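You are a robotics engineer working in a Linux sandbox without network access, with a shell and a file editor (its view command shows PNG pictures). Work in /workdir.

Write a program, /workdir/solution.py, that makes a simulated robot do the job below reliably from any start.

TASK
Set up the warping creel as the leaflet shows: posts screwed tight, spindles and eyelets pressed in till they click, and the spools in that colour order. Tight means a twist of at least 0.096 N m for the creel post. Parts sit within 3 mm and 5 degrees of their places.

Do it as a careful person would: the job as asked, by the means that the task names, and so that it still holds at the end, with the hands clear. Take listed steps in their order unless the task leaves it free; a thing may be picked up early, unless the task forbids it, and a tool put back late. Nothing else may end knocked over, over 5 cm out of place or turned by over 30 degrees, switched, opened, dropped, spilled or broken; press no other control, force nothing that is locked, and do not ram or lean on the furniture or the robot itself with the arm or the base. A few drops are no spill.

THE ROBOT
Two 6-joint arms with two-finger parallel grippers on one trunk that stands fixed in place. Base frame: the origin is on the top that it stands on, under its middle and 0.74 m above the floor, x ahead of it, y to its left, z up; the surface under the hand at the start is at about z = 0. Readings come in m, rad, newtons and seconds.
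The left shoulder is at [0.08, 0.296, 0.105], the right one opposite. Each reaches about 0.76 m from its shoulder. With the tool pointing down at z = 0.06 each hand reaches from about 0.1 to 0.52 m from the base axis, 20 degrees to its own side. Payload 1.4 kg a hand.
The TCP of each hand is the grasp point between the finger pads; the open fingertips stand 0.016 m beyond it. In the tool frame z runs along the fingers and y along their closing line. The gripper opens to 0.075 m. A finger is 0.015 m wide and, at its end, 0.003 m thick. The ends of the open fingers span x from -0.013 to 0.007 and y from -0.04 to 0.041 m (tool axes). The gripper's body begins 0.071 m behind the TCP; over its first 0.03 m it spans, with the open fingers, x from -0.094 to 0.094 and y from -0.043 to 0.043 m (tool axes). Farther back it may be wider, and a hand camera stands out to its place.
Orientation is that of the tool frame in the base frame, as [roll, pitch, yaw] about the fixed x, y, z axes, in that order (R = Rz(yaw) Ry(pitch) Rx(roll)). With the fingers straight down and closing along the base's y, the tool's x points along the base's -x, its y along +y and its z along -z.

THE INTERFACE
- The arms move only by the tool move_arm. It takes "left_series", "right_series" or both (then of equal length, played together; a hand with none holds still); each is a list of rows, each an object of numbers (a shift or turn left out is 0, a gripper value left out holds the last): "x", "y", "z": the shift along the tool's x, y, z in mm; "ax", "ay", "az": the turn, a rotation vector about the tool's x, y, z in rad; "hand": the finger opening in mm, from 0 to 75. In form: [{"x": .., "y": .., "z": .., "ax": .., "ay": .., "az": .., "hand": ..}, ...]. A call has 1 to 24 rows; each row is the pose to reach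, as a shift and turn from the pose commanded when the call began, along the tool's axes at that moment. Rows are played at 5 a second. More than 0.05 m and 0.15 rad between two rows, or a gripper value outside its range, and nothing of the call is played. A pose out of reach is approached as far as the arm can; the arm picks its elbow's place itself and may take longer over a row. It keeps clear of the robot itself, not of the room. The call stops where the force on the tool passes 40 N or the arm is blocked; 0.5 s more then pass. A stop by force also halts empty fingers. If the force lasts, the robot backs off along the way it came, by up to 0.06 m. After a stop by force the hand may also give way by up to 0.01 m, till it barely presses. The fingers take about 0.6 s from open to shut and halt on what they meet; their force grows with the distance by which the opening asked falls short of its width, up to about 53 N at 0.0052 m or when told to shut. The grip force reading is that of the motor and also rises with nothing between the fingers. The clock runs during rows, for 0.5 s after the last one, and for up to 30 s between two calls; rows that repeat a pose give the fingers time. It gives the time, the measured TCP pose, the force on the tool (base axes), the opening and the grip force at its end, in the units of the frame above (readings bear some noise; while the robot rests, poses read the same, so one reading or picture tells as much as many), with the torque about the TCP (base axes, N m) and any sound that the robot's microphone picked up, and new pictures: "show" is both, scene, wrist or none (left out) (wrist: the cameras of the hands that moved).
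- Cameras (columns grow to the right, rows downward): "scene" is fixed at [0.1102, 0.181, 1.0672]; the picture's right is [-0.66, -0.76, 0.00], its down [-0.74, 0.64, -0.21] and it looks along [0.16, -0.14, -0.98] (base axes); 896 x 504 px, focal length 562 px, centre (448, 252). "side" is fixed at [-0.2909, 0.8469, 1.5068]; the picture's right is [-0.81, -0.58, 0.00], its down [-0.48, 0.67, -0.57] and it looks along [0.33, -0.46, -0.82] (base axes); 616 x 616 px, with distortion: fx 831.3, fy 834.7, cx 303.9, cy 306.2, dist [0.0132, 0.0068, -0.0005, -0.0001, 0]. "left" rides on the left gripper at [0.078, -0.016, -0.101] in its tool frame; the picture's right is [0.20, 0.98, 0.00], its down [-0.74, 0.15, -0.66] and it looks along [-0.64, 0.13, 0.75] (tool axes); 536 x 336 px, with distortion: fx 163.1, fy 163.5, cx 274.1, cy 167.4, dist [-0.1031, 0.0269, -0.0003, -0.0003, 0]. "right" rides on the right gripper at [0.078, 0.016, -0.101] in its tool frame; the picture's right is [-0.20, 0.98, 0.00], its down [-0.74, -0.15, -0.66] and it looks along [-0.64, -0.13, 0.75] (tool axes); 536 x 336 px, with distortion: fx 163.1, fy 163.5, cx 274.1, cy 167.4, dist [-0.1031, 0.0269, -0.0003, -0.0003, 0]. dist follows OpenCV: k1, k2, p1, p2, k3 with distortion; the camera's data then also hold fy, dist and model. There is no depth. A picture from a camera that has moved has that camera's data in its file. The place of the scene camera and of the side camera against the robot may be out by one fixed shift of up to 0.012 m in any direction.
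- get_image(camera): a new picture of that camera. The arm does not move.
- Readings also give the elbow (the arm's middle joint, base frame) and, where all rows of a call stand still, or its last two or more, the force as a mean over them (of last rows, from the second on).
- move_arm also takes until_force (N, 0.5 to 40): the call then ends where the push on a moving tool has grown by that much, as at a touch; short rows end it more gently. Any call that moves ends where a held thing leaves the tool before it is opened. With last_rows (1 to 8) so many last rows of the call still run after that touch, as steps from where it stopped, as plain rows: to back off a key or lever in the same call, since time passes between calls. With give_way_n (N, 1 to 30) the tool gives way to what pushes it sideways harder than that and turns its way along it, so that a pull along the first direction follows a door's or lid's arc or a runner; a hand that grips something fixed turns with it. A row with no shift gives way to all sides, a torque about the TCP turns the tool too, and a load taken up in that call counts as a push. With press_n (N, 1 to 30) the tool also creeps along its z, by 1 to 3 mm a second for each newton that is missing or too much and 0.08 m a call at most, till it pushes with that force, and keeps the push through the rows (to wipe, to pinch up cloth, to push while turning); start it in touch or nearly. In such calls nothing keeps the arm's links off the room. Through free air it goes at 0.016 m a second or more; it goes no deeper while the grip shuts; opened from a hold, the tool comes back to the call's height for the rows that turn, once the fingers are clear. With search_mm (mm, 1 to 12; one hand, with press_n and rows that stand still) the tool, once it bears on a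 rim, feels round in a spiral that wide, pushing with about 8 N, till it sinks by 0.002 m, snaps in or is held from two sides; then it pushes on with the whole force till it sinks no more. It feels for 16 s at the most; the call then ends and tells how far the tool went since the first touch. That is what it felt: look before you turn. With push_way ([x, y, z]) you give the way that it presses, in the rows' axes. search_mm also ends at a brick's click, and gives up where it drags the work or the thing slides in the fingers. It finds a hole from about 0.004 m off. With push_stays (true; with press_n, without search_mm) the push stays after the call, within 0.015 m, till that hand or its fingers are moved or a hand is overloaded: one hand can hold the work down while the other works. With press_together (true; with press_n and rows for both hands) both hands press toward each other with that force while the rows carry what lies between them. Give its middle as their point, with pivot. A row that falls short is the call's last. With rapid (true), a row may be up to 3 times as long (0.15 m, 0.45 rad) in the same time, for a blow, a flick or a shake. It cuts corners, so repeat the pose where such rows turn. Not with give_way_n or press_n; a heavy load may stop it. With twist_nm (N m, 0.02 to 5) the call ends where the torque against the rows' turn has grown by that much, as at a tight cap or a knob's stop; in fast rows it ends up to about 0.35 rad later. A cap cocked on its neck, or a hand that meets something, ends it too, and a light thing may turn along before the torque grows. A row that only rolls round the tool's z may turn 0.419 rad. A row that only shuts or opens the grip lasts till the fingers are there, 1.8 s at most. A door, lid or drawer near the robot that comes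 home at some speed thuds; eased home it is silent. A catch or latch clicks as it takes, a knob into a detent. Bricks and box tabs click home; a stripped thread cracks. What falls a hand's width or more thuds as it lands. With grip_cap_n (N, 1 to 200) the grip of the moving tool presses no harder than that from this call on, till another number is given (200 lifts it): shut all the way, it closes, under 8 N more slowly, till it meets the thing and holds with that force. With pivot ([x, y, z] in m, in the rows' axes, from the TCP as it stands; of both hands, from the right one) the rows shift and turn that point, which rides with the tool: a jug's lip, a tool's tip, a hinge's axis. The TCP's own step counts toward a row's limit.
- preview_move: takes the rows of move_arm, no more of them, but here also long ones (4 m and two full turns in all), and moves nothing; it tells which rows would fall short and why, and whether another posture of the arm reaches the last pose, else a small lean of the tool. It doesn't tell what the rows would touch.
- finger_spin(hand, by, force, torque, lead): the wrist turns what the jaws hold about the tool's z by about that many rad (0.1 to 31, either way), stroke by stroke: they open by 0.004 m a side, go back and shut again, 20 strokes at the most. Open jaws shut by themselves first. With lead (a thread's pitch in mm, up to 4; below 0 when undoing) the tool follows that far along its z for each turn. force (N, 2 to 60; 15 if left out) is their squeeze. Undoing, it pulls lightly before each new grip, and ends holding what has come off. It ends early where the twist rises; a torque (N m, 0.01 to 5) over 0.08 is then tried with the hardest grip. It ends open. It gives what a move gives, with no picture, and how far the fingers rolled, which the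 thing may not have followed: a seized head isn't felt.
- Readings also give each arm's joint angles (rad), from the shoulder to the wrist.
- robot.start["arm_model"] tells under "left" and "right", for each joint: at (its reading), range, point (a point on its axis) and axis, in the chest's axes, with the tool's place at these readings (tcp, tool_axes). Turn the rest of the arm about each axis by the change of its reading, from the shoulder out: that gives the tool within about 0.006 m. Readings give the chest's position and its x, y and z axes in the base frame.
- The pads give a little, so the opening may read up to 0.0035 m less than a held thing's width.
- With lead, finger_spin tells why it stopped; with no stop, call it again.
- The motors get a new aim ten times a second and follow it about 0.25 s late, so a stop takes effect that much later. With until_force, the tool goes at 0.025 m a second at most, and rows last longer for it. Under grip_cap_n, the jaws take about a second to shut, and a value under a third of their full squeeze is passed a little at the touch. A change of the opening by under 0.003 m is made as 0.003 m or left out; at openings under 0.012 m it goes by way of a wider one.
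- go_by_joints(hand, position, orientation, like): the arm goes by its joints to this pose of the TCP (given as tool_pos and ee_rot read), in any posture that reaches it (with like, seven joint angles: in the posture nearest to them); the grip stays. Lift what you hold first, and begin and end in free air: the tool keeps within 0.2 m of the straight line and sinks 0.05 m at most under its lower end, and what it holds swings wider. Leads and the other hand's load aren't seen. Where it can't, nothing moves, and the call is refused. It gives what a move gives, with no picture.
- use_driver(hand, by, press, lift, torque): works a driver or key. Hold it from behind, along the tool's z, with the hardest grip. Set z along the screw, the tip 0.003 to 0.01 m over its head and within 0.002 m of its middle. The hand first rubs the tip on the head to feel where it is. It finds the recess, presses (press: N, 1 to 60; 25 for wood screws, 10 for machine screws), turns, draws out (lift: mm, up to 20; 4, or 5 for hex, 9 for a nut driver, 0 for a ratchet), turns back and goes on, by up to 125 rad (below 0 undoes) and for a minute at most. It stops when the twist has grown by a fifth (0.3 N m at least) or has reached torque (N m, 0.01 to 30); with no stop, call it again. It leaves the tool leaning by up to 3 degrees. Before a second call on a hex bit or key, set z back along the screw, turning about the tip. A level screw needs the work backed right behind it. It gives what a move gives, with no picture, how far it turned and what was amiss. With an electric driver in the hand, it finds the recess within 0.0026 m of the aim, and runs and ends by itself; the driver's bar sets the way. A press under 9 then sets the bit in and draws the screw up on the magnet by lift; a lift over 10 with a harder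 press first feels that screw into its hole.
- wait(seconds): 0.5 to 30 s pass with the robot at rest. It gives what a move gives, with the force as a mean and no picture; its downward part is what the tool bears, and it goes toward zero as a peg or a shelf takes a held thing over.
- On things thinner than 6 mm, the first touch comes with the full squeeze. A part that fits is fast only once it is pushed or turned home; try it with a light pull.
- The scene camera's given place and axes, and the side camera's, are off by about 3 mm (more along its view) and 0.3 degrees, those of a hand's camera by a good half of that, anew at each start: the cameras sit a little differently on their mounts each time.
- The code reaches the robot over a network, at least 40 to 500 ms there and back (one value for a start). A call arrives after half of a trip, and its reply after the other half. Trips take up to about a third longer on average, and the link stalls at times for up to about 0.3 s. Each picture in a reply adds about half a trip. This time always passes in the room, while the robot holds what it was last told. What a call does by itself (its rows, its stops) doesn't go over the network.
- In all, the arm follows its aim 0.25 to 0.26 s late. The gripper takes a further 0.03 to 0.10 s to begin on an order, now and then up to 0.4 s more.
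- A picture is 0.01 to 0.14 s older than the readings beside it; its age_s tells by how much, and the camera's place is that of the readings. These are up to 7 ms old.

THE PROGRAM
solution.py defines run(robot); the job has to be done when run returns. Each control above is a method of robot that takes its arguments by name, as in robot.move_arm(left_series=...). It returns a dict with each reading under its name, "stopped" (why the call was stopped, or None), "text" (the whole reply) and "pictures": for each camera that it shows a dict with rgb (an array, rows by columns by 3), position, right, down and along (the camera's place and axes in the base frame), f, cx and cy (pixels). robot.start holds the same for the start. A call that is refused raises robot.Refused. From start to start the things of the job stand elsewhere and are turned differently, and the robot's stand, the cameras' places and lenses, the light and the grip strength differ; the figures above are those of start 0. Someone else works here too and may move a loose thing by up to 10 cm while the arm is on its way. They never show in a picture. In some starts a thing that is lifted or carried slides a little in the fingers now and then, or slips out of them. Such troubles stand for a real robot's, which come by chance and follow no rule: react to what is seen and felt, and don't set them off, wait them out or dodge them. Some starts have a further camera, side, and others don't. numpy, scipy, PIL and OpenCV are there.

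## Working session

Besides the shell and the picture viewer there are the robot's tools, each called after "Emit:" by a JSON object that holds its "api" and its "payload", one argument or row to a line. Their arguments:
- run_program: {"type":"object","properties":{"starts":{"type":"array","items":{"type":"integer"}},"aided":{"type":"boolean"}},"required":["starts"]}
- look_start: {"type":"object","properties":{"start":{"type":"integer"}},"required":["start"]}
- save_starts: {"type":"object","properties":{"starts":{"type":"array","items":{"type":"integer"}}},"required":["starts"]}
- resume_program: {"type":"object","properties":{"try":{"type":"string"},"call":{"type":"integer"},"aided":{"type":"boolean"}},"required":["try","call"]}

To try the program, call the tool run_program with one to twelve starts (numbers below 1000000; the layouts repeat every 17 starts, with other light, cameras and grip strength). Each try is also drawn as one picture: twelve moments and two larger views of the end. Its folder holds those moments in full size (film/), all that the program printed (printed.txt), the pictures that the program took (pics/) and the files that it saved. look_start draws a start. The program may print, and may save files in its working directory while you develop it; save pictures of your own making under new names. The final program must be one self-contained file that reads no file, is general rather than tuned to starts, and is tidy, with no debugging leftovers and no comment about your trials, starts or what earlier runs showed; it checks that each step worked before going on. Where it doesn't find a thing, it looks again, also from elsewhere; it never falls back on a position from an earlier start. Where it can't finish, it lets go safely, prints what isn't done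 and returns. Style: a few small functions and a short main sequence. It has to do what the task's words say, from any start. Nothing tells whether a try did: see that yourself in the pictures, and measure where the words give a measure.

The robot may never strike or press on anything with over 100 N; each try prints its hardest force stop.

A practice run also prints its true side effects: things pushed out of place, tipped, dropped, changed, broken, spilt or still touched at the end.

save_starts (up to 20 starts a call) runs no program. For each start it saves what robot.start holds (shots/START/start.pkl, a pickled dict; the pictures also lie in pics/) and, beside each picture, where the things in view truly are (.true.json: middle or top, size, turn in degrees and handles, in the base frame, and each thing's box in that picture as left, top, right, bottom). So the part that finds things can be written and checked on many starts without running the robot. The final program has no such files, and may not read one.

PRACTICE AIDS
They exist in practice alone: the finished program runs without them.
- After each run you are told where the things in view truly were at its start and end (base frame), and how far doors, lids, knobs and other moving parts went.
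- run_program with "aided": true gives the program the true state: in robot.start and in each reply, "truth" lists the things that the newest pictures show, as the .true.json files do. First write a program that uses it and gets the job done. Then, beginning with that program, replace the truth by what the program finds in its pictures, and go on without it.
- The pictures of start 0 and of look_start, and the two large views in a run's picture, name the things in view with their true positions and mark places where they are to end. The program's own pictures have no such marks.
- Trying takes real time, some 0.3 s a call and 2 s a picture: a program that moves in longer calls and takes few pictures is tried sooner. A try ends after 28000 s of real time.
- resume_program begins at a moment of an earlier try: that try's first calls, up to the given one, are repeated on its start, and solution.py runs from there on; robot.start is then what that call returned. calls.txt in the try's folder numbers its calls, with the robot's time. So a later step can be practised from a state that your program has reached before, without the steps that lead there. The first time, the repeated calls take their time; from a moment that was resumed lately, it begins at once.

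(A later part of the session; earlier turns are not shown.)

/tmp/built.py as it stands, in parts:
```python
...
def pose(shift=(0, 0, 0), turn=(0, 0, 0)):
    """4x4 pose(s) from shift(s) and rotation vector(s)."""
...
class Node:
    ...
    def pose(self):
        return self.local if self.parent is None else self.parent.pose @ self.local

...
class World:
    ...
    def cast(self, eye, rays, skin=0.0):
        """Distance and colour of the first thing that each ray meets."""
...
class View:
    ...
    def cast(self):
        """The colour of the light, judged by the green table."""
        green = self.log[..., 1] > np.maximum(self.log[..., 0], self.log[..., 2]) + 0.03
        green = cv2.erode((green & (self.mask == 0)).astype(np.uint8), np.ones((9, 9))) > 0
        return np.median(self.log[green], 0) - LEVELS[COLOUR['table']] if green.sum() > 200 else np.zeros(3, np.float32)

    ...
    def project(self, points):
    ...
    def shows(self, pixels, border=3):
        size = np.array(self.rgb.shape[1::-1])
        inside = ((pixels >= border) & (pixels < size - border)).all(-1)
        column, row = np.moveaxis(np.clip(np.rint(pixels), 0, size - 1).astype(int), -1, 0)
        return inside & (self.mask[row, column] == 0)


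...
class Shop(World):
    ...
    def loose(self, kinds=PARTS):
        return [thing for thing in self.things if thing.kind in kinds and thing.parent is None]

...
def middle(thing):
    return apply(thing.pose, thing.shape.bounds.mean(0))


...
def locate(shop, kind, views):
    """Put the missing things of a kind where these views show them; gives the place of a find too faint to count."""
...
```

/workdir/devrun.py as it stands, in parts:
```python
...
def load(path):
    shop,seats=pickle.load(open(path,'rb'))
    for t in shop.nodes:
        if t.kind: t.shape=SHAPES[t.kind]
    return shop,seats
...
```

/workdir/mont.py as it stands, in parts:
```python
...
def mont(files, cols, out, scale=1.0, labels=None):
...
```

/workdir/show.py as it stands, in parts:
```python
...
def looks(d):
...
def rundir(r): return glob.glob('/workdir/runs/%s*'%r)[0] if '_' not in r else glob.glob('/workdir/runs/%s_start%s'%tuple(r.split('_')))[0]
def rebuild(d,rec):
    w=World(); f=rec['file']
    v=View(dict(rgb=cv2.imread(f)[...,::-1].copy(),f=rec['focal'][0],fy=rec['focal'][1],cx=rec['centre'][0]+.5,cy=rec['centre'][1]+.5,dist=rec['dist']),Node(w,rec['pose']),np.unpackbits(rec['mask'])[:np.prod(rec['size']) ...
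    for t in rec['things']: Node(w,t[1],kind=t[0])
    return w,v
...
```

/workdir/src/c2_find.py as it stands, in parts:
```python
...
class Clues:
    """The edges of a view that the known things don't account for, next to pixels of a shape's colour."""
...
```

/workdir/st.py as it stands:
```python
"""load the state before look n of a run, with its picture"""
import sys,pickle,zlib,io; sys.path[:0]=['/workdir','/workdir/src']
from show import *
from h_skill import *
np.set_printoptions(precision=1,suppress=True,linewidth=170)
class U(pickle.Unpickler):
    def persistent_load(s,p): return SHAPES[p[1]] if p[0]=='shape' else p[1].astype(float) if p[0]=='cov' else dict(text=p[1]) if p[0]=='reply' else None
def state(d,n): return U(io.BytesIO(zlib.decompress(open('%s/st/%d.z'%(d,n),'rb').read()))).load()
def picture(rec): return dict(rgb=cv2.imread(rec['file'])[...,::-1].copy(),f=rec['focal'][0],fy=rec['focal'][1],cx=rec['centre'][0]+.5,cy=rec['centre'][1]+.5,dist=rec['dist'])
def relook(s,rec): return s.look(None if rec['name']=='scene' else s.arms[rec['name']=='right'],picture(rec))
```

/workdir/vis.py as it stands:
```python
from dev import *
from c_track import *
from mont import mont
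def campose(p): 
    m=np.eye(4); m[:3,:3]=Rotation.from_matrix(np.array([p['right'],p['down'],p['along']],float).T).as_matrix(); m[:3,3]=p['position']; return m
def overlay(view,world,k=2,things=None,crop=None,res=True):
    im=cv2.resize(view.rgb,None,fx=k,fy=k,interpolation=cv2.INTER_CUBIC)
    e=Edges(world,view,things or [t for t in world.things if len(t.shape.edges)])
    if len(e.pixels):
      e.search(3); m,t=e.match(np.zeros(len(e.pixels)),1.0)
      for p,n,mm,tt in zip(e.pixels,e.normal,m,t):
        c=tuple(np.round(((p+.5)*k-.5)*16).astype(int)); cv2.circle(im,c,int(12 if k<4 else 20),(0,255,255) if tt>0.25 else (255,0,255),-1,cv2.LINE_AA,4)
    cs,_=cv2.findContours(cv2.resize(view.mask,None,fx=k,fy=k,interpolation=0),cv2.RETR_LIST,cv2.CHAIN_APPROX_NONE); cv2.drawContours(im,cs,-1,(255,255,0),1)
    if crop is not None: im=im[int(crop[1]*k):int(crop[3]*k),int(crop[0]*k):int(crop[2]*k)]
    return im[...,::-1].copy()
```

```bash
cd /workdir; export OMP_NUM_THREADS=1; sed -n 283,345p runs/027_start65/log.txt | cut -c1-110; python - <<'EOF'
from show import *
L=looks(rundir('027_65'))
for r in L:
    if 708<r['n']<730 and r['truth']: print(r['n'],r['name'],[(np.round(t['centre'],3).tolist(),t['tilt'],t['yaw']) for t in r['truth'] if 'eyelet' in t['name'] and 'board' not in t['name']])
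EOF
python show.py 027_65 709-722 -r 1
```

```text
 710 1534    locate eyelet [656.6 -62.9   9.6] [-0.   1.   0.3] 5 0.37
 713 1543    unfitted look right
 717 1557    locate eyelet [ 665.8 -315.8    9.7] [ 1.  -0.   0.3] 8 0.36
 719 1561    unfitted look right
 721 1563    unfitted look right
 721 1563    locate eyelet [657.9 -61.4   9.9] [ 0.3  1.  -0. ] 9 0.31
 727 1580    locate eyelet [215.7  12.2   8. ] [0. 0. 1.] 11 0.31
 731 1587    locate eyelet [214.6  12.2   8. ] [0. 0. 1.] 18 0.28
 738 1610    locate eyelet [213.6   8.5  17.5] [-0.1  1.   0. ] 45 0.35
 738 1610    locate eyelet [369.3 413.4   9.5] [ 0.5  0.9 -0. ] 0 0.00
 742 1625    locate eyelet [215.5  12.9   8. ] [0. 0. 1.] 10 0.34
 745 1633    locate eyelet [656.5 -64.3   9.6] [-0.   1.   0.3] 5 0.37
 751 1652    locate eyelet [ 657.8 -312.5    9.5] [ 0.1  1.  -0. ] 5 0.27
 754 1663    unfitted look right
 757 1672    unfitted look right
 757 1672    locate eyelet [117.1 116.2   9.4] [ 0.8 -0.6  0.3] 1 0.37
 764 1692    locate eyelet [355.7 396.3  41.1] [-0.7  0.6  0.3] 0 0.00
 768 1704    locate eyelet [372.1 384.    0. ] [0. 0. 1.] 0 0.00
 775 1727    locate eyelet [362.6 415.8  20.7] [0.9 0.2 0.3] 0 0.00
 780 1742    locate eyelet [269.9 392.4  43.8] [-0.7 -0.7  0.3] 0 0.00
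 788 1768    locate eyelet [213.4   9.6  17.5] [-0.  1. -0.] 24 0.32
 790 1774    locate eyelet [209.6 -79.9  17.6] [-0.1  1.  -0. ] 22 0.28
 794 1784    locate eyelet [213.6   9.   17.6] [ 0.  1. -0.] 29 0.27
 800 1801    locate eyelet [ 665.3 -333.8    9.4] [1.  0.2 0.3] 4 0.31
 804 1814    locate eyelet [376.1 406.4   0. ] [0. 0. 1.] 0 0.00
 812 1841    locate eyelet [368.2 406.8   9.6] [-0.3  0.9  0.3] 0 0.00
 818 1860    locate eyelet [370.4 406.6  12. ] [ 0. -0. -1.] 0 0.00
 825 1885    locate eyelet [213.1  16.2   8. ] [0. 0. 1.] 11 0.29
 832 1907    locate eyelet [213.5  16.    8. ] [0. 0. 1.] 12 0.27
 835 1916    locate eyelet [213.4  16.1   8. ] [0. 0. 1.] 12 0.26
 840 1930    locate eyelet [209.5 -80.3  17.5] [-0.1  1.   0. ] 19 0.29
 846 1947    locate eyelet [214.    9.3  17.5] [ 0.1  1.  -0. ] 15 0.29
 852 1965    unfitted look right
 852 1965    locate eyelet [209.1 -79.5  17.6] [-0.1  1.  -0. ] 13 0.33
 852 1965    locate eyelet [657.7 -63.2   9.5] [0.3 1.  0. ] 6 0.45
 856 1976    locate eyelet [211.  -75.4   8. ] [0. 0. 1.] 9 0.31
 858 1981    locate eyelet [657.  -63.5   9.7] [-0.1  1.   0.3] 5 0.37
 861 1990    unfitted look right
 863 1992    locate eyelet [ 656.8 -188.4    9.7] [-0.1  1.   0.3] 4 0.33
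 865 1995    unfitted look right
 867 1997    unfitted look right
 867 1997    locate eyelet [88.  71.6 10.8] [ 0.8 -0.4  0.4] 2 0.32
 874 2016    locate eyelet [ 665.2 -344.4    9.6] [0.9 0.2 0.3] 4 0.32
 878 2031    unfitted look right
 880 2033    unfitted look right
 880 2033    locate eyelet [371.7 405.9   9.4] [0.5 0.9 0.1] 0 0.00
 884 2042    locate eyelet [ 656.9 -186.3    9.7] [-0.1  1.   0.3] 4 0.33
 890 2060    locate eyelet [341.2 403.   43.5] [-0.6 -0.8  0. ] 0 0.00
 895 2074    locate eyelet [247.4 530.8  37.6] [-1.  0. -0.] 0 0.00
 897 2080    locate eyelet [256.6 525.7  37.5] [-0.1 -1.   0. ] 0 0.00
 905 2106    locate eyelet [214.7   8.6  17.6] [-0.1  1.   0.3] 16 0.28
 909 2113    locate eyelet [372.  406.5   9.6] [-0.7 -0.7  0.3] 0 0.00
 917 2140    locate eyelet [213.7   8.6  17.5] [-0.1  1.   0. ] 34 0.35
 917 2140    locate eyelet [370.9 414.8   0. ] [0. 0. 1.] 0 0.00
 921 2153    locate eyelet [220.3  11.1  24.3] [-1.  0. -0.] 14 0.31
 924 2160    locate eyelet [657.5 -63.6   9.6] [ 0.2  1.  -0. ] 6 0.45
 929 2176    locate eyelet [215.6  14.7  17.5] [ 0.9 -0.5  0. ] 9 0.33
 936 2194    locate eyelet [217.    6.4  17.6] [ 0.1 -1.  -0. ] 22 0.31
 940 2200    locate eyelet [216.3   8.2  17.5] [0.1 1.  0. ] 35 0.34
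 940 2200    locate eyelet [ 324.6 -101.3    8. ] [0. 0. 1.] 17 0.26
 944 2211    locate eyelet [214.2   8.3  17.5] [-0.  1. -0.] 18 0.39
 944 2211    locate eyelet [ 395.4 -107.6   18.1] [-0.7  0.7  0.3] 5 0.30
 944 2211   eyelet [214.    7.5  17.6] right merit -2.2 [-10.3   0.  -12.9   0.   80.    0. ] rest
710 scene [([0.317, -0.096, 0.018], 90, 108.0), ([0.288, 0.399, 0.202], 0, 165.0), ([0.204, -0.083, 0.018], 90, -165.0), ([0.209, 0.005, 0.018], 90, -179.0)]
713 right [([0.317, -0.096, 0.018], 90, 108.0), ([0.288, 0.399, 0.202], 0, 165.0), ([0.204, -0.083, 0.018], 90, -165.0), ([0.209, 0.005, 0.018], 90, -179.0)]
717 right [([0.317, -0.096, 0.018], 90, 108.0), ([0.288, 0.399, 0.202], 0, 165.0), ([0.204, -0.083, 0.018], 90, -165.0), ([0.209, 0.005, 0.018], 90, -179.0)]
719 right [([0.317, -0.096, 0.018], 90, 108.0), ([0.288, 0.399, 0.202], 0, 165.0), ([0.204, -0.083, 0.018], 90, -165.0), ([0.209, 0.005, 0.018], 90, -179.0)]
721 right [([0.317, -0.096, 0.018], 90, 108.0), ([0.288, 0.399, 0.202], 0, 165.0), ([0.204, -0.083, 0.018], 90, -165.0), ([0.209, 0.005, 0.018], 90, -179.0)]
723 right [([0.317, -0.096, 0.018], 90, 108.0), ([0.288, 0.399, 0.202], 0, 165.0), ([0.204, -0.083, 0.018], 90, -165.0), ([0.209, 0.005, 0.018], 90, -179.0)]
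727 left [([0.317, -0.096, 0.018], 90, 108.0), ([0.288, 0.399, 0.202], 0, 165.0), ([0.204, -0.083, 0.018], 90, -165.0), ([0.209, 0.005, 0.018], 90, -179.0)]
729 left [([0.317, -0.096, 0.018], 90, 108.0), ([0.288, 0.399, 0.202], 0, 165.0), ([0.204, -0.083, 0.018], 90, -165.0), ([0.209, 0.005, 0.018], 90, -179.0)]
710 scene True bas:7/20 spi:91/163 spo:93/179 rai:62/99 pos:1/6 red:6/19 yel:6/20 whi:2/5 spi:4/7 spi:4/8 spi:3/8 eye:4/8
713 right False spo:8/23 whi:0/4
717 right True spo:11/21
719 right False 
721 right False 
```

View /workdir/v/m.png

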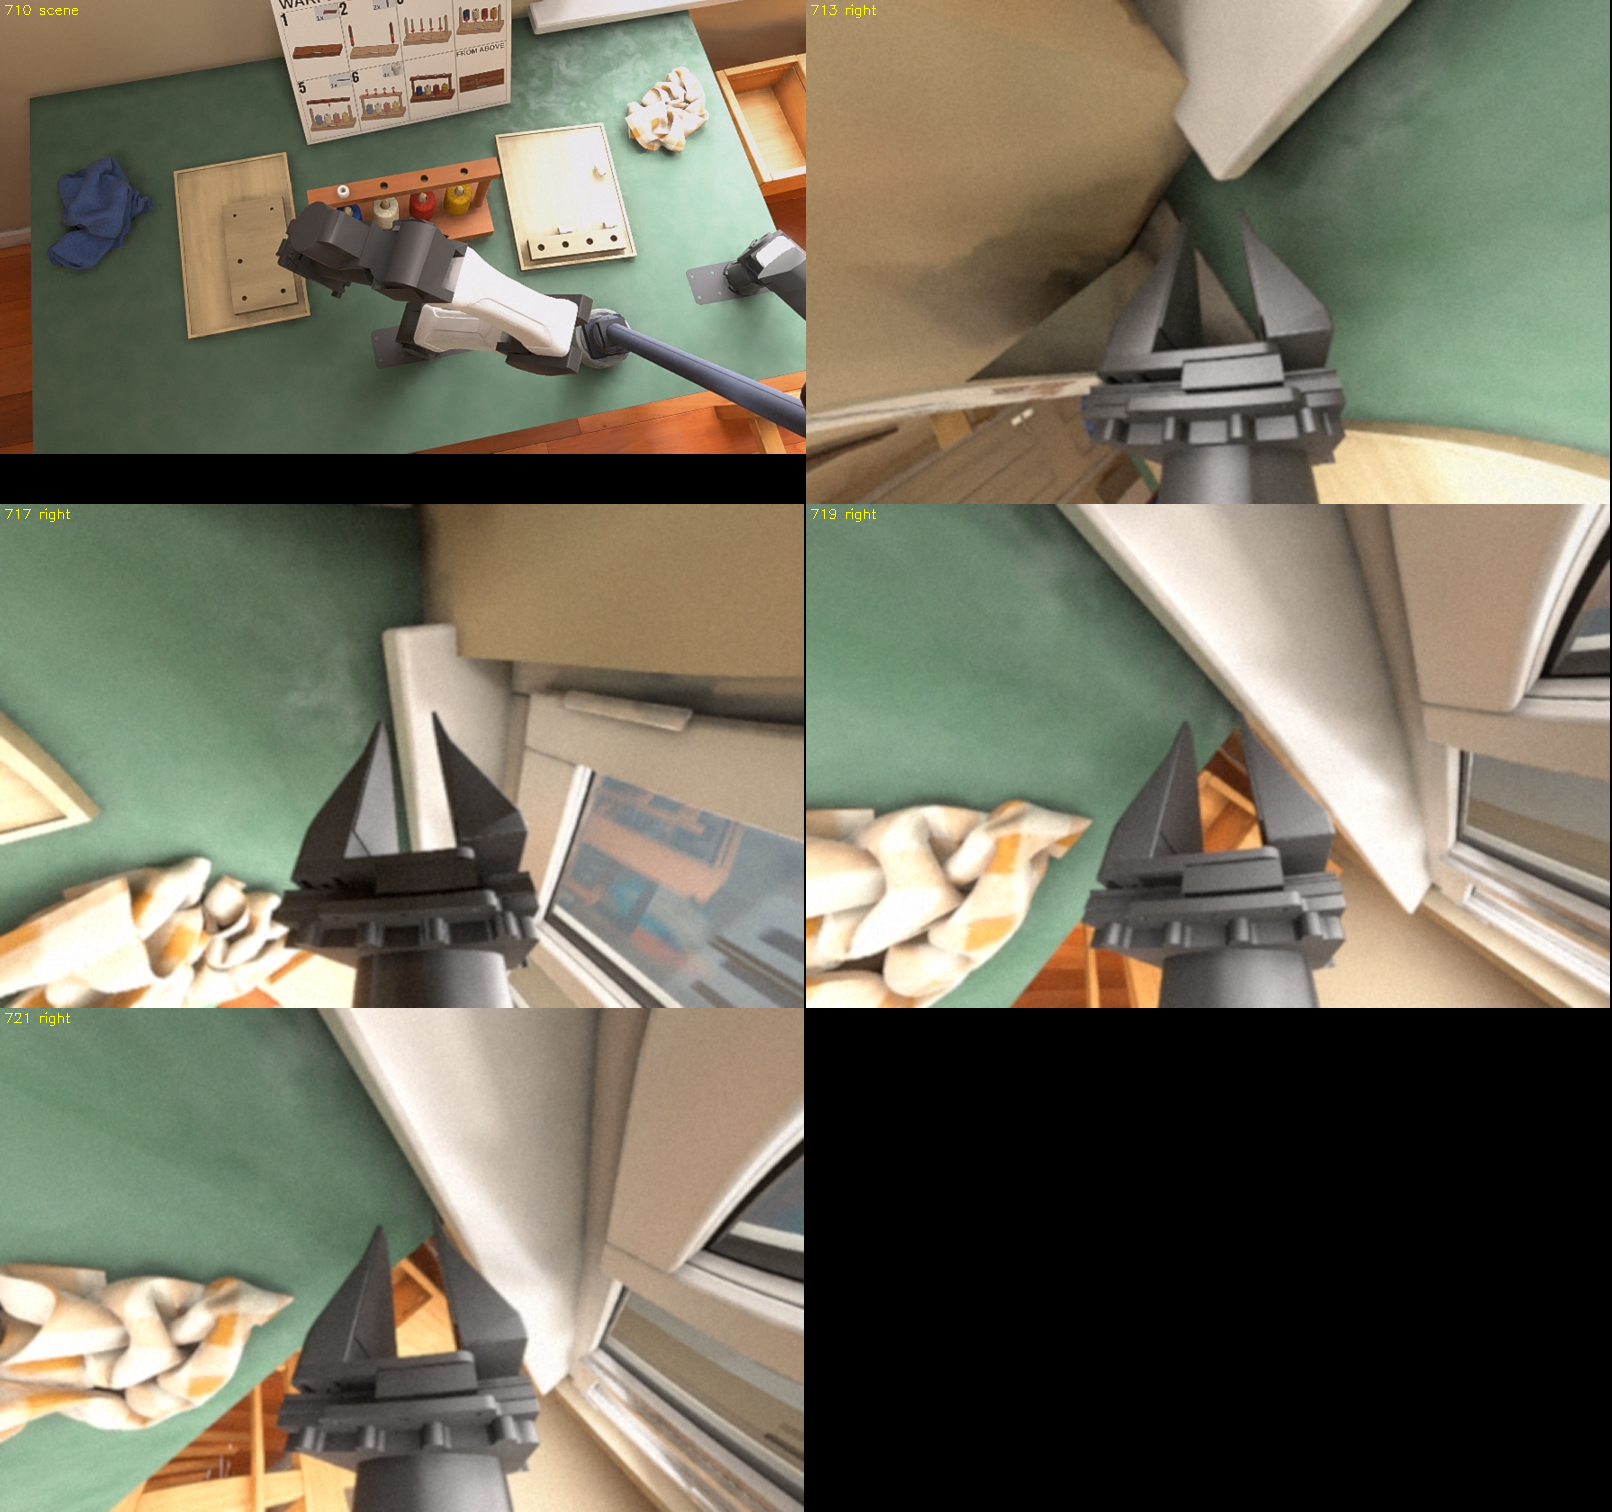

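```bash
cd /workdir; export OMP_NUM_THREADS=1; python show.py 027_65 727 731 736 738 740 742 786 788 790 -r 1 -k 1 -c 3; cat b1.py
```

```text
727 left True bas:17/46 spo:122/170 lab:4/5 rai:6/11 pos:26/41 red:1/6 yel:12/41 spi:6/28
731 left True spo:119/168
738 left True bas:19/37 spi:4/10 spo:77/122 rai:36/59 pos:0/4 pos:26/34 red:4/8 yel:8/31 spi:1/6 spi:3/14
740 left True bas:12/37 spi:59/77 spo:125/173 lab:11/13 pos:7/14 pos:26/43 blu:5/22 red:10/23 yel:9/22 whi:14/22 spi:5/14 spi:5/13 spi:4/11 spi:3/12 eye:10/17
742 left True bas:18/49 spo:119/171 pos:11/20 yel:0/4 eye:5/18
788 right True bas:20/51 spo:105/173 pos:2/7 spi:0/4
790 scene True bas:7/20 spi:87/156 spo:93/179 rai:62/100 pos:1/6 red:6/19 yel:7/20 whi:3/7 spi:4/8 spi:4/8 spi:4/8 eye:4/9
"""benchmark: close-view locate against the truth"""
from st import *
import os
import re,a_geo,time
out=[]; a_geo.log.out=lambda *w: out.append(w)
kind=sys.argv[1]; stats=[]
def patch(s):
    s.__dict__.setdefault('phantoms',[])
    for a in s.arms:
        if not hasattr(a,'plinth'): a.plinth=[n for n in s.nodes if n.kind=='foot'][a.side=='right']
    return s
for run in sys.argv[2:]:
    run,*only=run.split(':'); d=rundir(run); L=looks(d); ns=[]; last=None
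    for l in open(d+'/log.txt'):
        if re.search(r' %s \[.*merit'%kind,l) or ('cannot be grasped' in l and kind in l and 'SNAG' in l): ns.append(int(l[:4]))
    for n in (map(int,only) if only else sorted(set(ns))):
        i=max(i for i,r in enumerate(L) if r['n']<=n); r1,r2=L[i-1],L[i]
        if 'scene' in (r1['name'],r2['name']): continue
        s=patch(state(d,r2['n'])); v1=rebuild(d,r1)[1]; v1.camera=None; v2=relook(s,r2)
        B=[t for r in L[:i+1] for t in r['truth'] or [] if t['name']=='creel base'][-1]; off=(s.base.pose[:3,3]-B['centre'])*[1,1,0]
        U=[t for r in L[i-3:i+1][::-1] for t in r['truth'] or [] if kind in t['name'] and 'board' not in t['name'] and t['centre'][2]<.15]
        aim=lambda p: norm(v2.project(p)-v2.centre-[0,-70])+norm(v1.project(p)-v1.centre-[0,-70])
        if not s.loose([kind]) or not U: continue
        th=min(s.loose([kind]),key=lambda t:aim(middle(t))); spot=middle(th); th.known=False; before=set(s.loose([kind])); out.clear(); t0=time.time()
        locate(s,kind,[v1,v2]); new=[t for t in s.loose([kind]) if t not in before]
        near=min(U,key=lambda u:round(norm(u['centre']+off-spot),3)); real=norm(near['centre']+off-spot)<.04
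        txt=''; got=False
        for t,o in zip(new,[o for o in out if 'locate' in o[0]]):
            u=min(U,key=lambda u:round(norm(u['centre']+off-middle(t)),3)); e=(middle(t)-off-u['centre'])/MM; et=np.arccos(np.clip(t.pose[2,2],-1,1))/DEG-u['tilt']
            if u is near and real: got=True; stats.append((norm(e[:2]),abs(e[2]),abs(et)))
            txt+=' | %s %s dt %.0f (%d)'%(o[-1],e.round().astype(int),et,u['tilt'])
            if norm(e)>25: stats.append((-1,0,0))
        if real and not got: stats.append((99,0,0)); txt+=' MISS %s'%[o for o in out if 'locate' in o[0]][-1][-1]
        if os.environ.get('V') or 'MISS' in txt or not real or any(x[0]>3 or x[0]<0 or x[1]>2.5 or x[2]>12 for x in stats[-len(new):]): print(run,n,(spot/MM).round().astype(int),'' if real else 'PHANTOM',txt,flush=True)
S=np.array(stats); g=S[(S[:,0]>=0)&(S[:,0]<99)]
print('n',len(S),'miss',(S[:,0]==99).sum(),'false',(S[:,0]<0).sum(),'bad',((g[:,0]>3)|(g[:,1]>2.5)|(g[:,2]>12)).sum(),'median',np.median(g,0),'90%',np.percentile(g,90,0))
```

View /workdir/v/m.png

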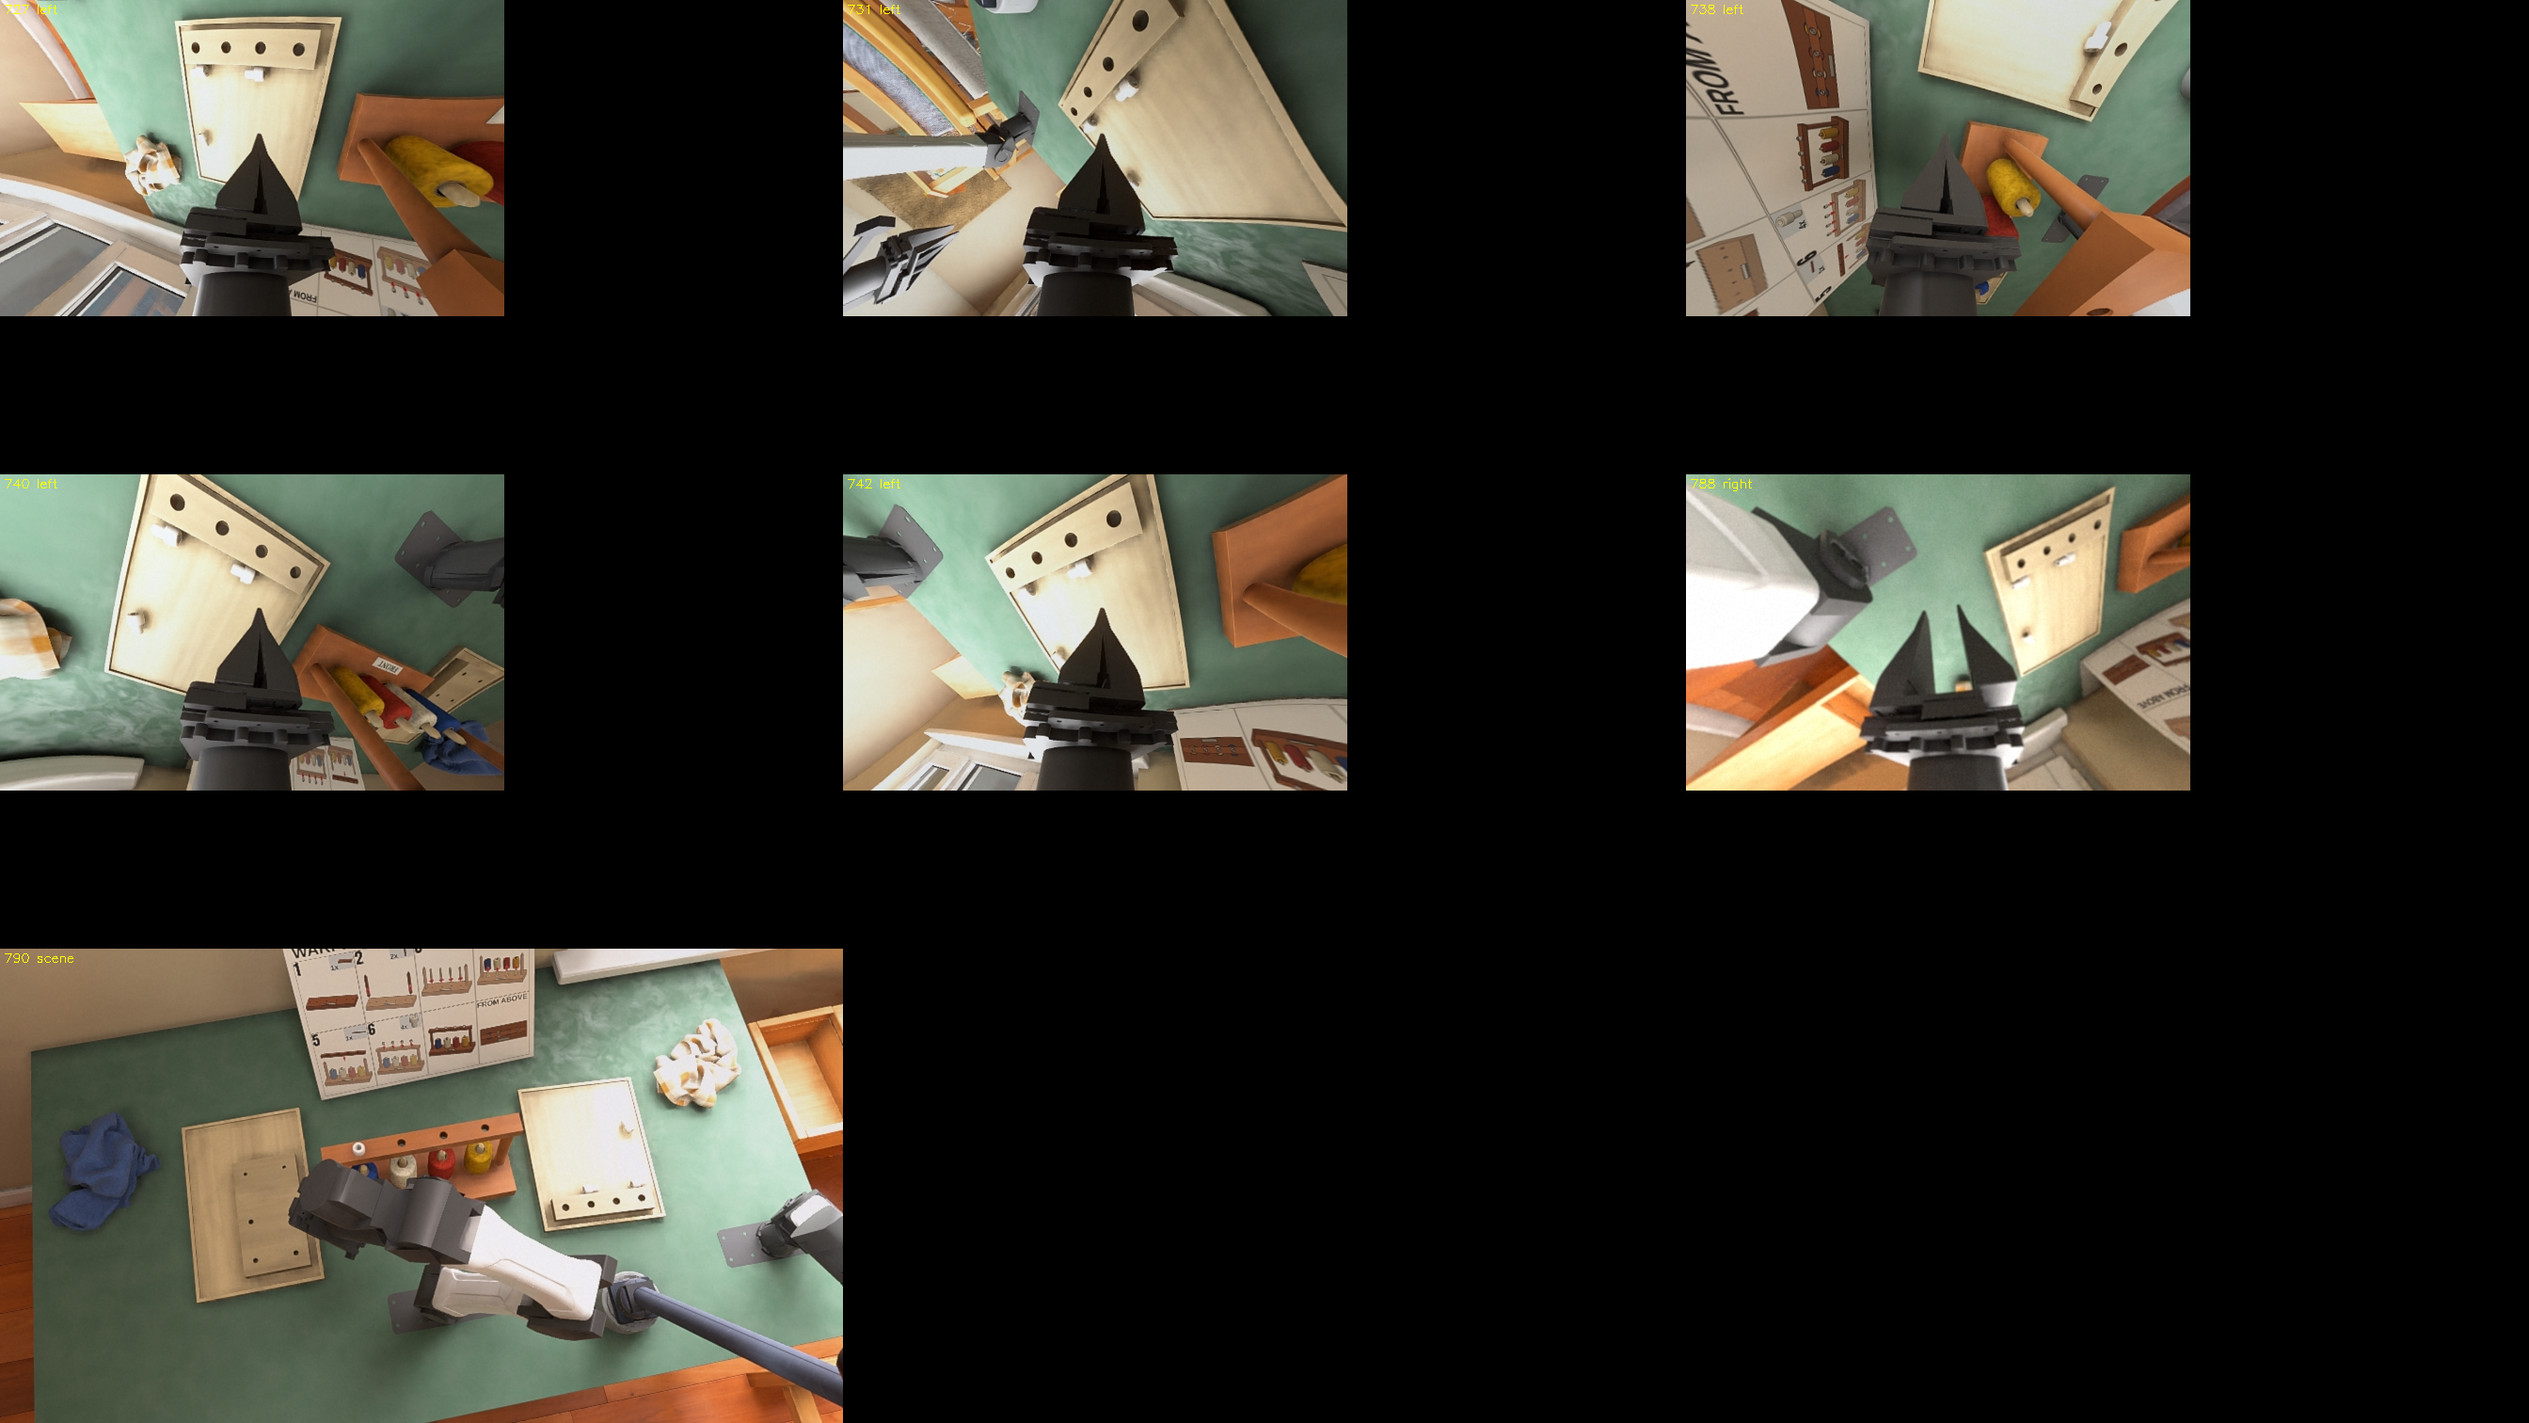

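```bash
mkdir -p /tmp/scratch; cd /workdir; export OMP_NUM_THREADS=1; cat > t11.py <<'EOF'
from st import *
d=rundir('027_65'); L={r['n']:r for r in looks(d)}
ims=[]
for n in (727,731,740,742,788,790):
    r=L[n]; s=state(d,n); v=relook(s,r); c=Clues(s,v,SHAPES['eyelet'])
    p=v.project(np.array([.213,.008,.018])).round().astype(int); h=24; p=np.clip(p,h,np.array(v.mask.shape[::-1])-h)
    cut=lambda a:cv2.resize(a[p[1]-h:p[1]+h,p[0]-h:p[0]+h],None,fx=5,fy=5,interpolation=cv2.INTER_NEAREST)
    g=lambda a:np.repeat((np.clip(a,0,1)*255).astype(np.uint8)[...,None],3,2)
    ims+=[cut(v.rgb[...,::-1]),cut(g((v.rgb[...,2]-120.)/135)),cut(g(c.likeness)),cut(g(norm(c.field,axis=2)))]
    print(n,v.cast.round(2).tolist(),v.rgb[p[1],p[0]],v.rgb[p[1]+18,p[0]],v.rgb[p[1]+22,p[0]+22], (v.rgb==255).mean((0,1)).round(3).tolist())
    if n==727: print(np.bincount(v.rgb[...,0].ravel())[200:])
mont(ims,8,'/workdir/v/m.png')
EOF
python t11.py
```

```text
727 [0.18000000715255737, 0.10999999940395355, 0.15000000596046448] [233 237 240] [233 225 189] [233 229 196] [0.0, 0.0, 0.0]
[ 415  430  468  491  479  525  524  524  574  652  679  755  758  857  808  735  720  718  764  700  691  730  796  821  815  955 1014 1250 1840 2109 2429 2722 2918
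 2789 2148 1478  852  685  534  351  230  162  126  136  122   98   61   57   48   27    5    0    2]
731 [0.09000000357627869, -0.019999999552965164, 0.03999999910593033] [221 222 220] [212 194 156] [202 183 144] [0.0, 0.0, 0.0]
740 [0.3700000047683716, 0.3199999928474426, 0.36000001430511475] [238 240 239] [231 216 175] [224 202 160] [0.0, 0.0, 0.0]
742 [0.47999998927116394, 0.41999998688697815, 0.47999998927116394] [235 238 241] [234 234 207] [231 232 205] [0.0, 0.0, 0.0]
788 [0.5299999713897705, 0.4699999988079071, 0.5] [202 189 174] [254 231 181] [246 219 168] [0.082, 0.04, 0.029]
790 [0.11999999731779099, 0.0, 0.0] [239 235 235] [95 79 58] [238 230 208] [0.0, 0.0, 0.0]
```

View /workdir/v/m.png

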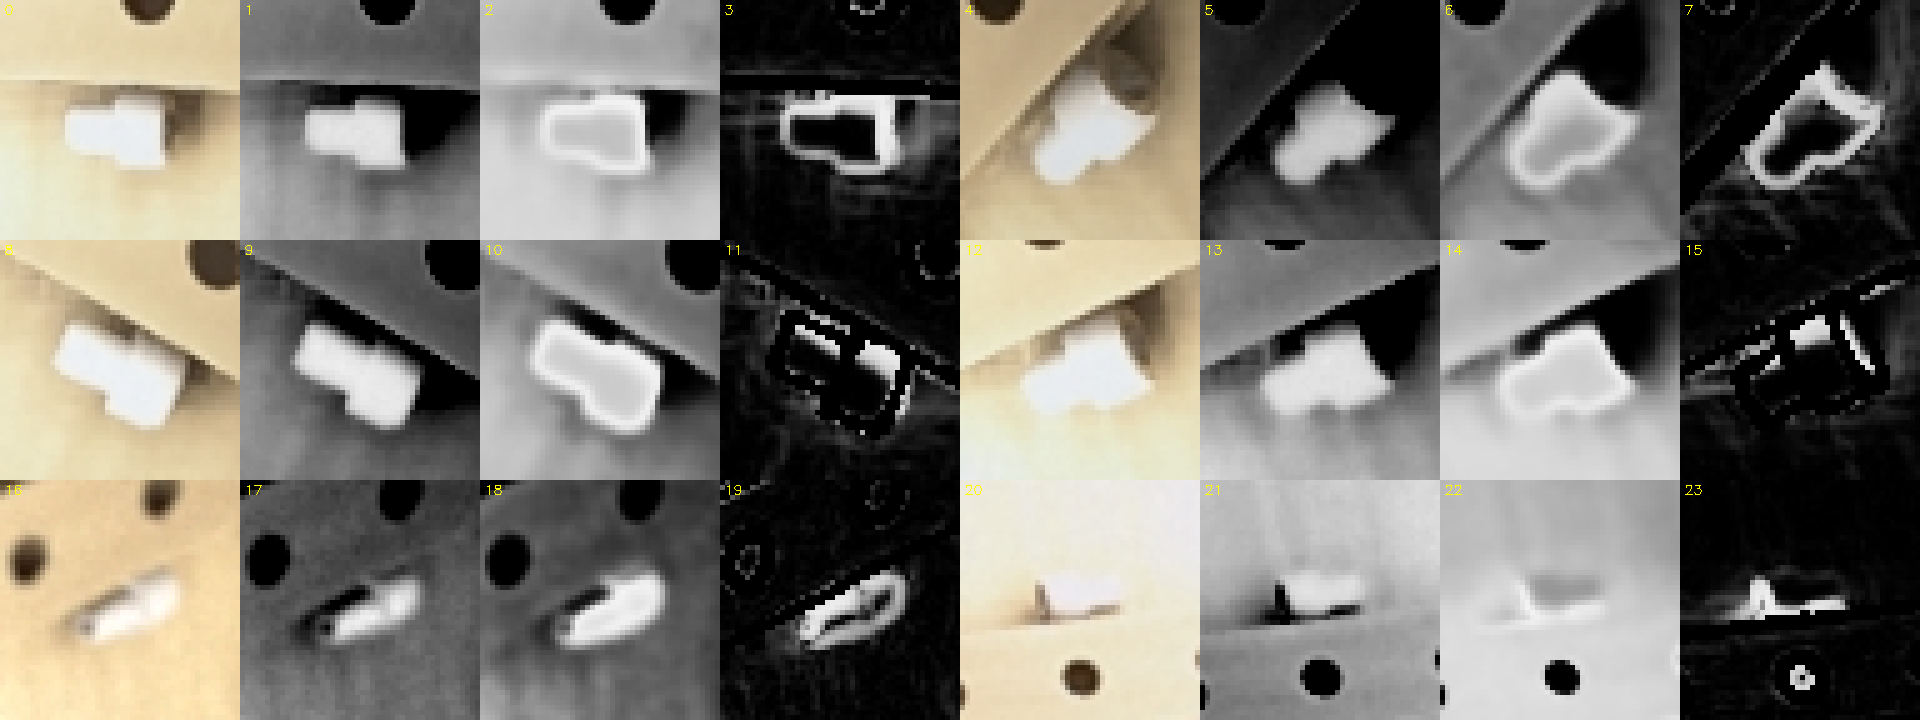

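```bash
cd /workdir; export OMP_NUM_THREADS=1; ls runs | tail -42 | tr '\n' ' '; cat > b4.py <<'EOF'
"""benchmark: locate eyelets in recorded pairs of close views; b4.py make | b4.py part nparts"""
from st import *
import os,re,a_geo,time
out=[]; a_geo.log.out=lambda *w: out.append(w)
def patch(s):
    s.__dict__.setdefault('phantoms',[]); s.phantoms.clear()
    for a in s.arms:
        if not hasattr(a,'plinth'): a.plinth=[n for n in s.nodes if n.kind=='foot'][a.side=='right']
    return s
if sys.argv[1]=='make':
    cases=[]
    for d in sorted(glob.glob('/workdir/runs/02[3-7]_start*')):
        L=looks(d); ns=sorted({int(l[:4]) for l in open(d+'/log.txt') if 'locate eyelet' in l}); mine=[]
        for n in ns:
            i=max(i for i,r in enumerate(L) if r['n']<=n); r1,r2=L[i-1],L[i]
            if 'scene' in (r1['name'],r2['name']) or not r2['truth'] or not(r1['fitted'] and r2['fitted']) or not os.path.exists('%s/st/%d.z'%(d,r2['n'])): continue
            Bs=[t for r in L[:i+1] for t in r['truth'] or [] if t['name']=='creel base']
            if not Bs: continue
            b=[t[1] for t in r2['things'] if t[0]=='base'][0]; off=(b[:3,3]-Bs[-1]['centre'])*[1,1,0]
            U=[dict(p=np.array(t['centre'])+off,tilt=t['tilt']) for t in r2['truth'] if 'eyelet' in t['name'] and 'board' not in t['name'] and t['centre'][2]<.15]
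            v1,v2=rebuild(d,r1)[1],rebuild(d,r2)[1]
            for u in U: u['near']=all(v.shows(v.project(u['p']),15) and norm(u['p']-v.pose[:3,3])<.25 for v in (v1,v2))
            if any(u['near'] for u in U): mine.append((d,r1,r2,U))
        k=20 if d.endswith('65') else 4
        cases+=mine[::max(1,len(mine)//k)][:k]
    pickle.dump(cases,open('/tmp/scratch/b4.pkl','wb')); print(len(cases))
else:
    res=[]
    for d,r1,r2,U in pickle.load(open('/tmp/scratch/b4.pkl','rb'))[int(sys.argv[1])::int(sys.argv[2])]:
        s=patch(state(d,r2['n'])); v1=rebuild(d,r1)[1]; v1.camera=None; v2=relook(s,r2)
        for t in s.loose(['eyelet']): t.known=False
        out.clear(); locate(s,'eyelet',[v1,v2]); O=[o for o in out if 'locate' in o[0]]; got=set(); name=d[-11:]+' %d'%r2['n']
        for t,o in zip(s.loose(['eyelet']),O):
            j=min(range(len(U)),key=lambda j:norm(U[j]['p']-middle(t))); u=U[j]; e=(middle(t)-u['p'])/MM; et=np.arccos(np.clip(t.pose[2,2],-1,1))/DEG-u['tilt']
            if norm(e)>20 or j in got: res.append((name,'false',o[-1],(middle(t)/MM).round()))
            else:
                got.add(j); bad=norm(e[:2])>3 or abs(e[2])>2.5 or abs(et)>20
                res.append((name,('bad' if bad else 'good')+('' if u['near'] else '_far'),o[-1],e.round(),round(et)))
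        res+=[(name,'miss',O[-1][-1] if O else '',(u['p']/MM).round()) for j,u in enumerate(U) if u['near'] and j not in got]
    pickle.dump(res,open('/tmp/scratch/b4_%s.pkl'%sys.argv[1],'wb'))
EOF
cat > b4.sh <<'EOF'
#!/bin/bash
export OMP_NUM_THREADS=1; cd /workdir
python b4.py 0 2 & python b4.py 1 2; wait
python - <<'EOP'
import pickle,collections,numpy as np,os
R=sorted(sum((pickle.load(open('/tmp/scratch/b4_%d.pkl'%i,'rb')) for i in (0,1)),[]),key=lambda r:r[0])
for part in ([r for r in R if 'start65' in r[0]],[r for r in R if 'start65' not in r[0]]):
    print(dict(collections.Counter(r[1] for r in part)),'good share pct',np.percentile([float(r[2].split()[1]) for r in part if r[1]=='good'] or [0],[5,25,50]).round(2))
if os.environ.get('V'):
  for r in R:
    if r[1] in('false','miss','bad'): print(*r)
EOP
EOF
chmod +x b4.sh; python b4.py make; time V=1 ./b4.sh
```

```text
016_start27 016_start28 016_start29 016_start31 016_start32 016_start33 017_start34 017_start39 017_start40 017_start45 018_start34 019_start34 019_start39 019_start40 019_start45 020_start34 021_start34 021_start39 021_start44 021_start45 022_start51 022_start52 022_start53 022_start55 022_start56 022_start57 022_start58 022_start59 023_start52 024_start52 025_start52 026_start52 027_start60 027_start61 027_start62 027_start63 027_start64 027_start65 027_start66 027_start67 027_start68 027_start69 Traceback (most recent call last):
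  File "/workdir/b4.py", line 13, in <module>
    L=looks(d); ns=sorted({int(l[:4]) for l in open(d+'/log.txt') if 'locate eyelet' in l}); mine=[]
                                               ~~~~^^^^^^^^^^^^^^
FileNotFoundError: [Errno 2] No such file or directory: '/workdir/runs/025_start52/log.txt'
Traceback (most recent call last):
  File "/workdir/b4.py", line 29, in <module>
    for d,r1,r2,U in pickle.load(open('/tmp/scratch/b4.pkl','rb'))[int(sys.argv[1])::int(sys.argv[2])]:
                                 ~~~~^^^^^^^^^^^^^^^^^^^^^^^^^^^^
FileNotFoundError: [Errno 2] No such file or directory: '/tmp/scratch/b4.pkl'
Traceback (most recent call last):
  File "/workdir/b4.py", line 29, in <module>
    for d,r1,r2,U in pickle.load(open('/tmp/scratch/b4.pkl','rb'))[int(sys.argv[1])::int(sys.argv[2])]:
                                 ~~~~^^^^^^^^^^^^^^^^^^^^^^^^^^^^
FileNotFoundError: [Errno 2] No such file or directory: '/tmp/scratch/b4.pkl'
Traceback (most recent call last):
  File "<stdin>", line 2, in <module>
  File "<stdin>", line 2, in <genexpr>
FileNotFoundError: [Errno 2] No such file or directory: '/tmp/scratch/b4_0.pkl'

real	0m0.707s
user	0m1.048s
sys	0m0.087s
```

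```bash
cd /workdir; export OMP_NUM_THREADS=1; sed -i "s/02\[3-7\]_start/02[27]_start/" b4.py; python b4.py make; time V=1 ./b4.sh
```

```text
75
{'miss': 27, 'good': 5, 'good_far': 1, 'bad': 1} good share pct [0.39 0.41 0.41]
{'good': 82, 'miss': 14, 'bad': 7, 'good_far': 3, 'bad_far': 2, 'false': 1} good share pct [0.41 0.47 0.53]
022_start52 1025 miss 12 0.50 [188. -82.  25.]
022_start52 817 miss 7 0.66 [182.  -6.  20.]
022_start53 709 miss 9 0.27 [295. -95.  18.]
022_start57 706 miss 5 0.43 [254.  35.  18.]
022_start57 819 bad 15 0.32 [  5.  -5. -11.] -90
022_start57 867 miss 10 0.36 [324. -42.  18.]
022_start58 768 bad 26 0.55 [ 1. -4. -0.] -2
022_start58 768 bad 23 0.56 [ 1. -3. -1.] 0
022_start59 665 miss 11 0.42 [ 289. -285.   17.]
022_start59 669 miss 11 0.30 [ 289. -285.   17.]
027_start61 677 false 13 0.33 [356. -98.   7.]
027_start61 700 bad 19 0.37 [ 0. -3. -0.] 18
027_start63 646 bad 16 0.36 [ 1. -2. -3.] -6
027_start63 646 miss 9 0.37 [181.  10.  25.]
027_start63 718 miss 3 0.30 [264.  24.  18.]
027_start63 799 miss 8 0.33 [266.  25.  18.]
027_start64 724 miss 11 0.38 [192. -36.   9.]
027_start65 1137 miss 0 0.00 [209. -79.  18.]
027_start65 1137 miss 0 0.00 [253. -20.  18.]
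027_start65 1317 miss 11 0.38 [209. -79.  18.]
027_start65 1695 bad 20 0.46 [ 3. -2. -0.] -1
027_start65 1695 miss 8 0.27 [320. -91.  18.]
027_start65 1776 miss 11 0.34 [320. -92.  18.]
027_start65 1776 miss 11 0.34 [210. -79.  18.]
027_start65 1943 miss 9 0.33 [210. -78.  18.]
027_start65 2035 miss 7 0.31 [210. -79.  18.]
027_start65 2241 miss 6 0.39 [210. -79.  18.]
027_start65 2301 miss 12 0.37 [320. -92.  18.]
027_start65 2301 miss 12 0.37 [210. -79.  18.]
027_start65 2545 miss 5 0.42 [210. -79.  18.]
027_start65 2608 miss 8 0.32 [210. -79.  18.]
027_start65 2766 miss 9 0.27 [320. -92.  18.]
027_start65 2766 miss 9 0.27 [210. -79.  18.]
027_start65 2905 miss 4 0.46 [241. -42.  18.]
027_start65 3054 miss 10 0.32 [320. -92.  18.]
027_start65 3229 miss 6 0.39 [241. -42.  18.]
027_start65 652 miss 8 0.34 [213.   9.  18.]
027_start65 742 miss 10 0.34 [207. -79.  18.]
027_start65 742 miss 10 0.34 [212.   9.  18.]
027_start65 856 miss 9 0.31 [320. -92.  18.]
027_start65 856 miss 9 0.31 [207. -79.  18.]
027_start65 936 miss 11 0.29 [320. -92.  18.]
027_start65 936 miss 11 0.29 [207. -79.  18.]
027_start65 976 miss 0 0.00 [209. -79.  18.]
027_start65 976 miss 0 0.00 [253. -20.  18.]
027_start66 623 bad 13 0.43 [-0.  0. -0.] 27
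027_start66 730 miss 6 0.39 [238. -25.  18.]
027_start66 812 miss 4 0.35 [237. -25.  18.]
027_start67 637 miss 12 0.30 [304. -88.  18.]
027_start69 753 bad 15 0.42 [ 0. -1. -3.] 13
real	2m41.645s
user	5m3.942s
sys	0m0.591s
```

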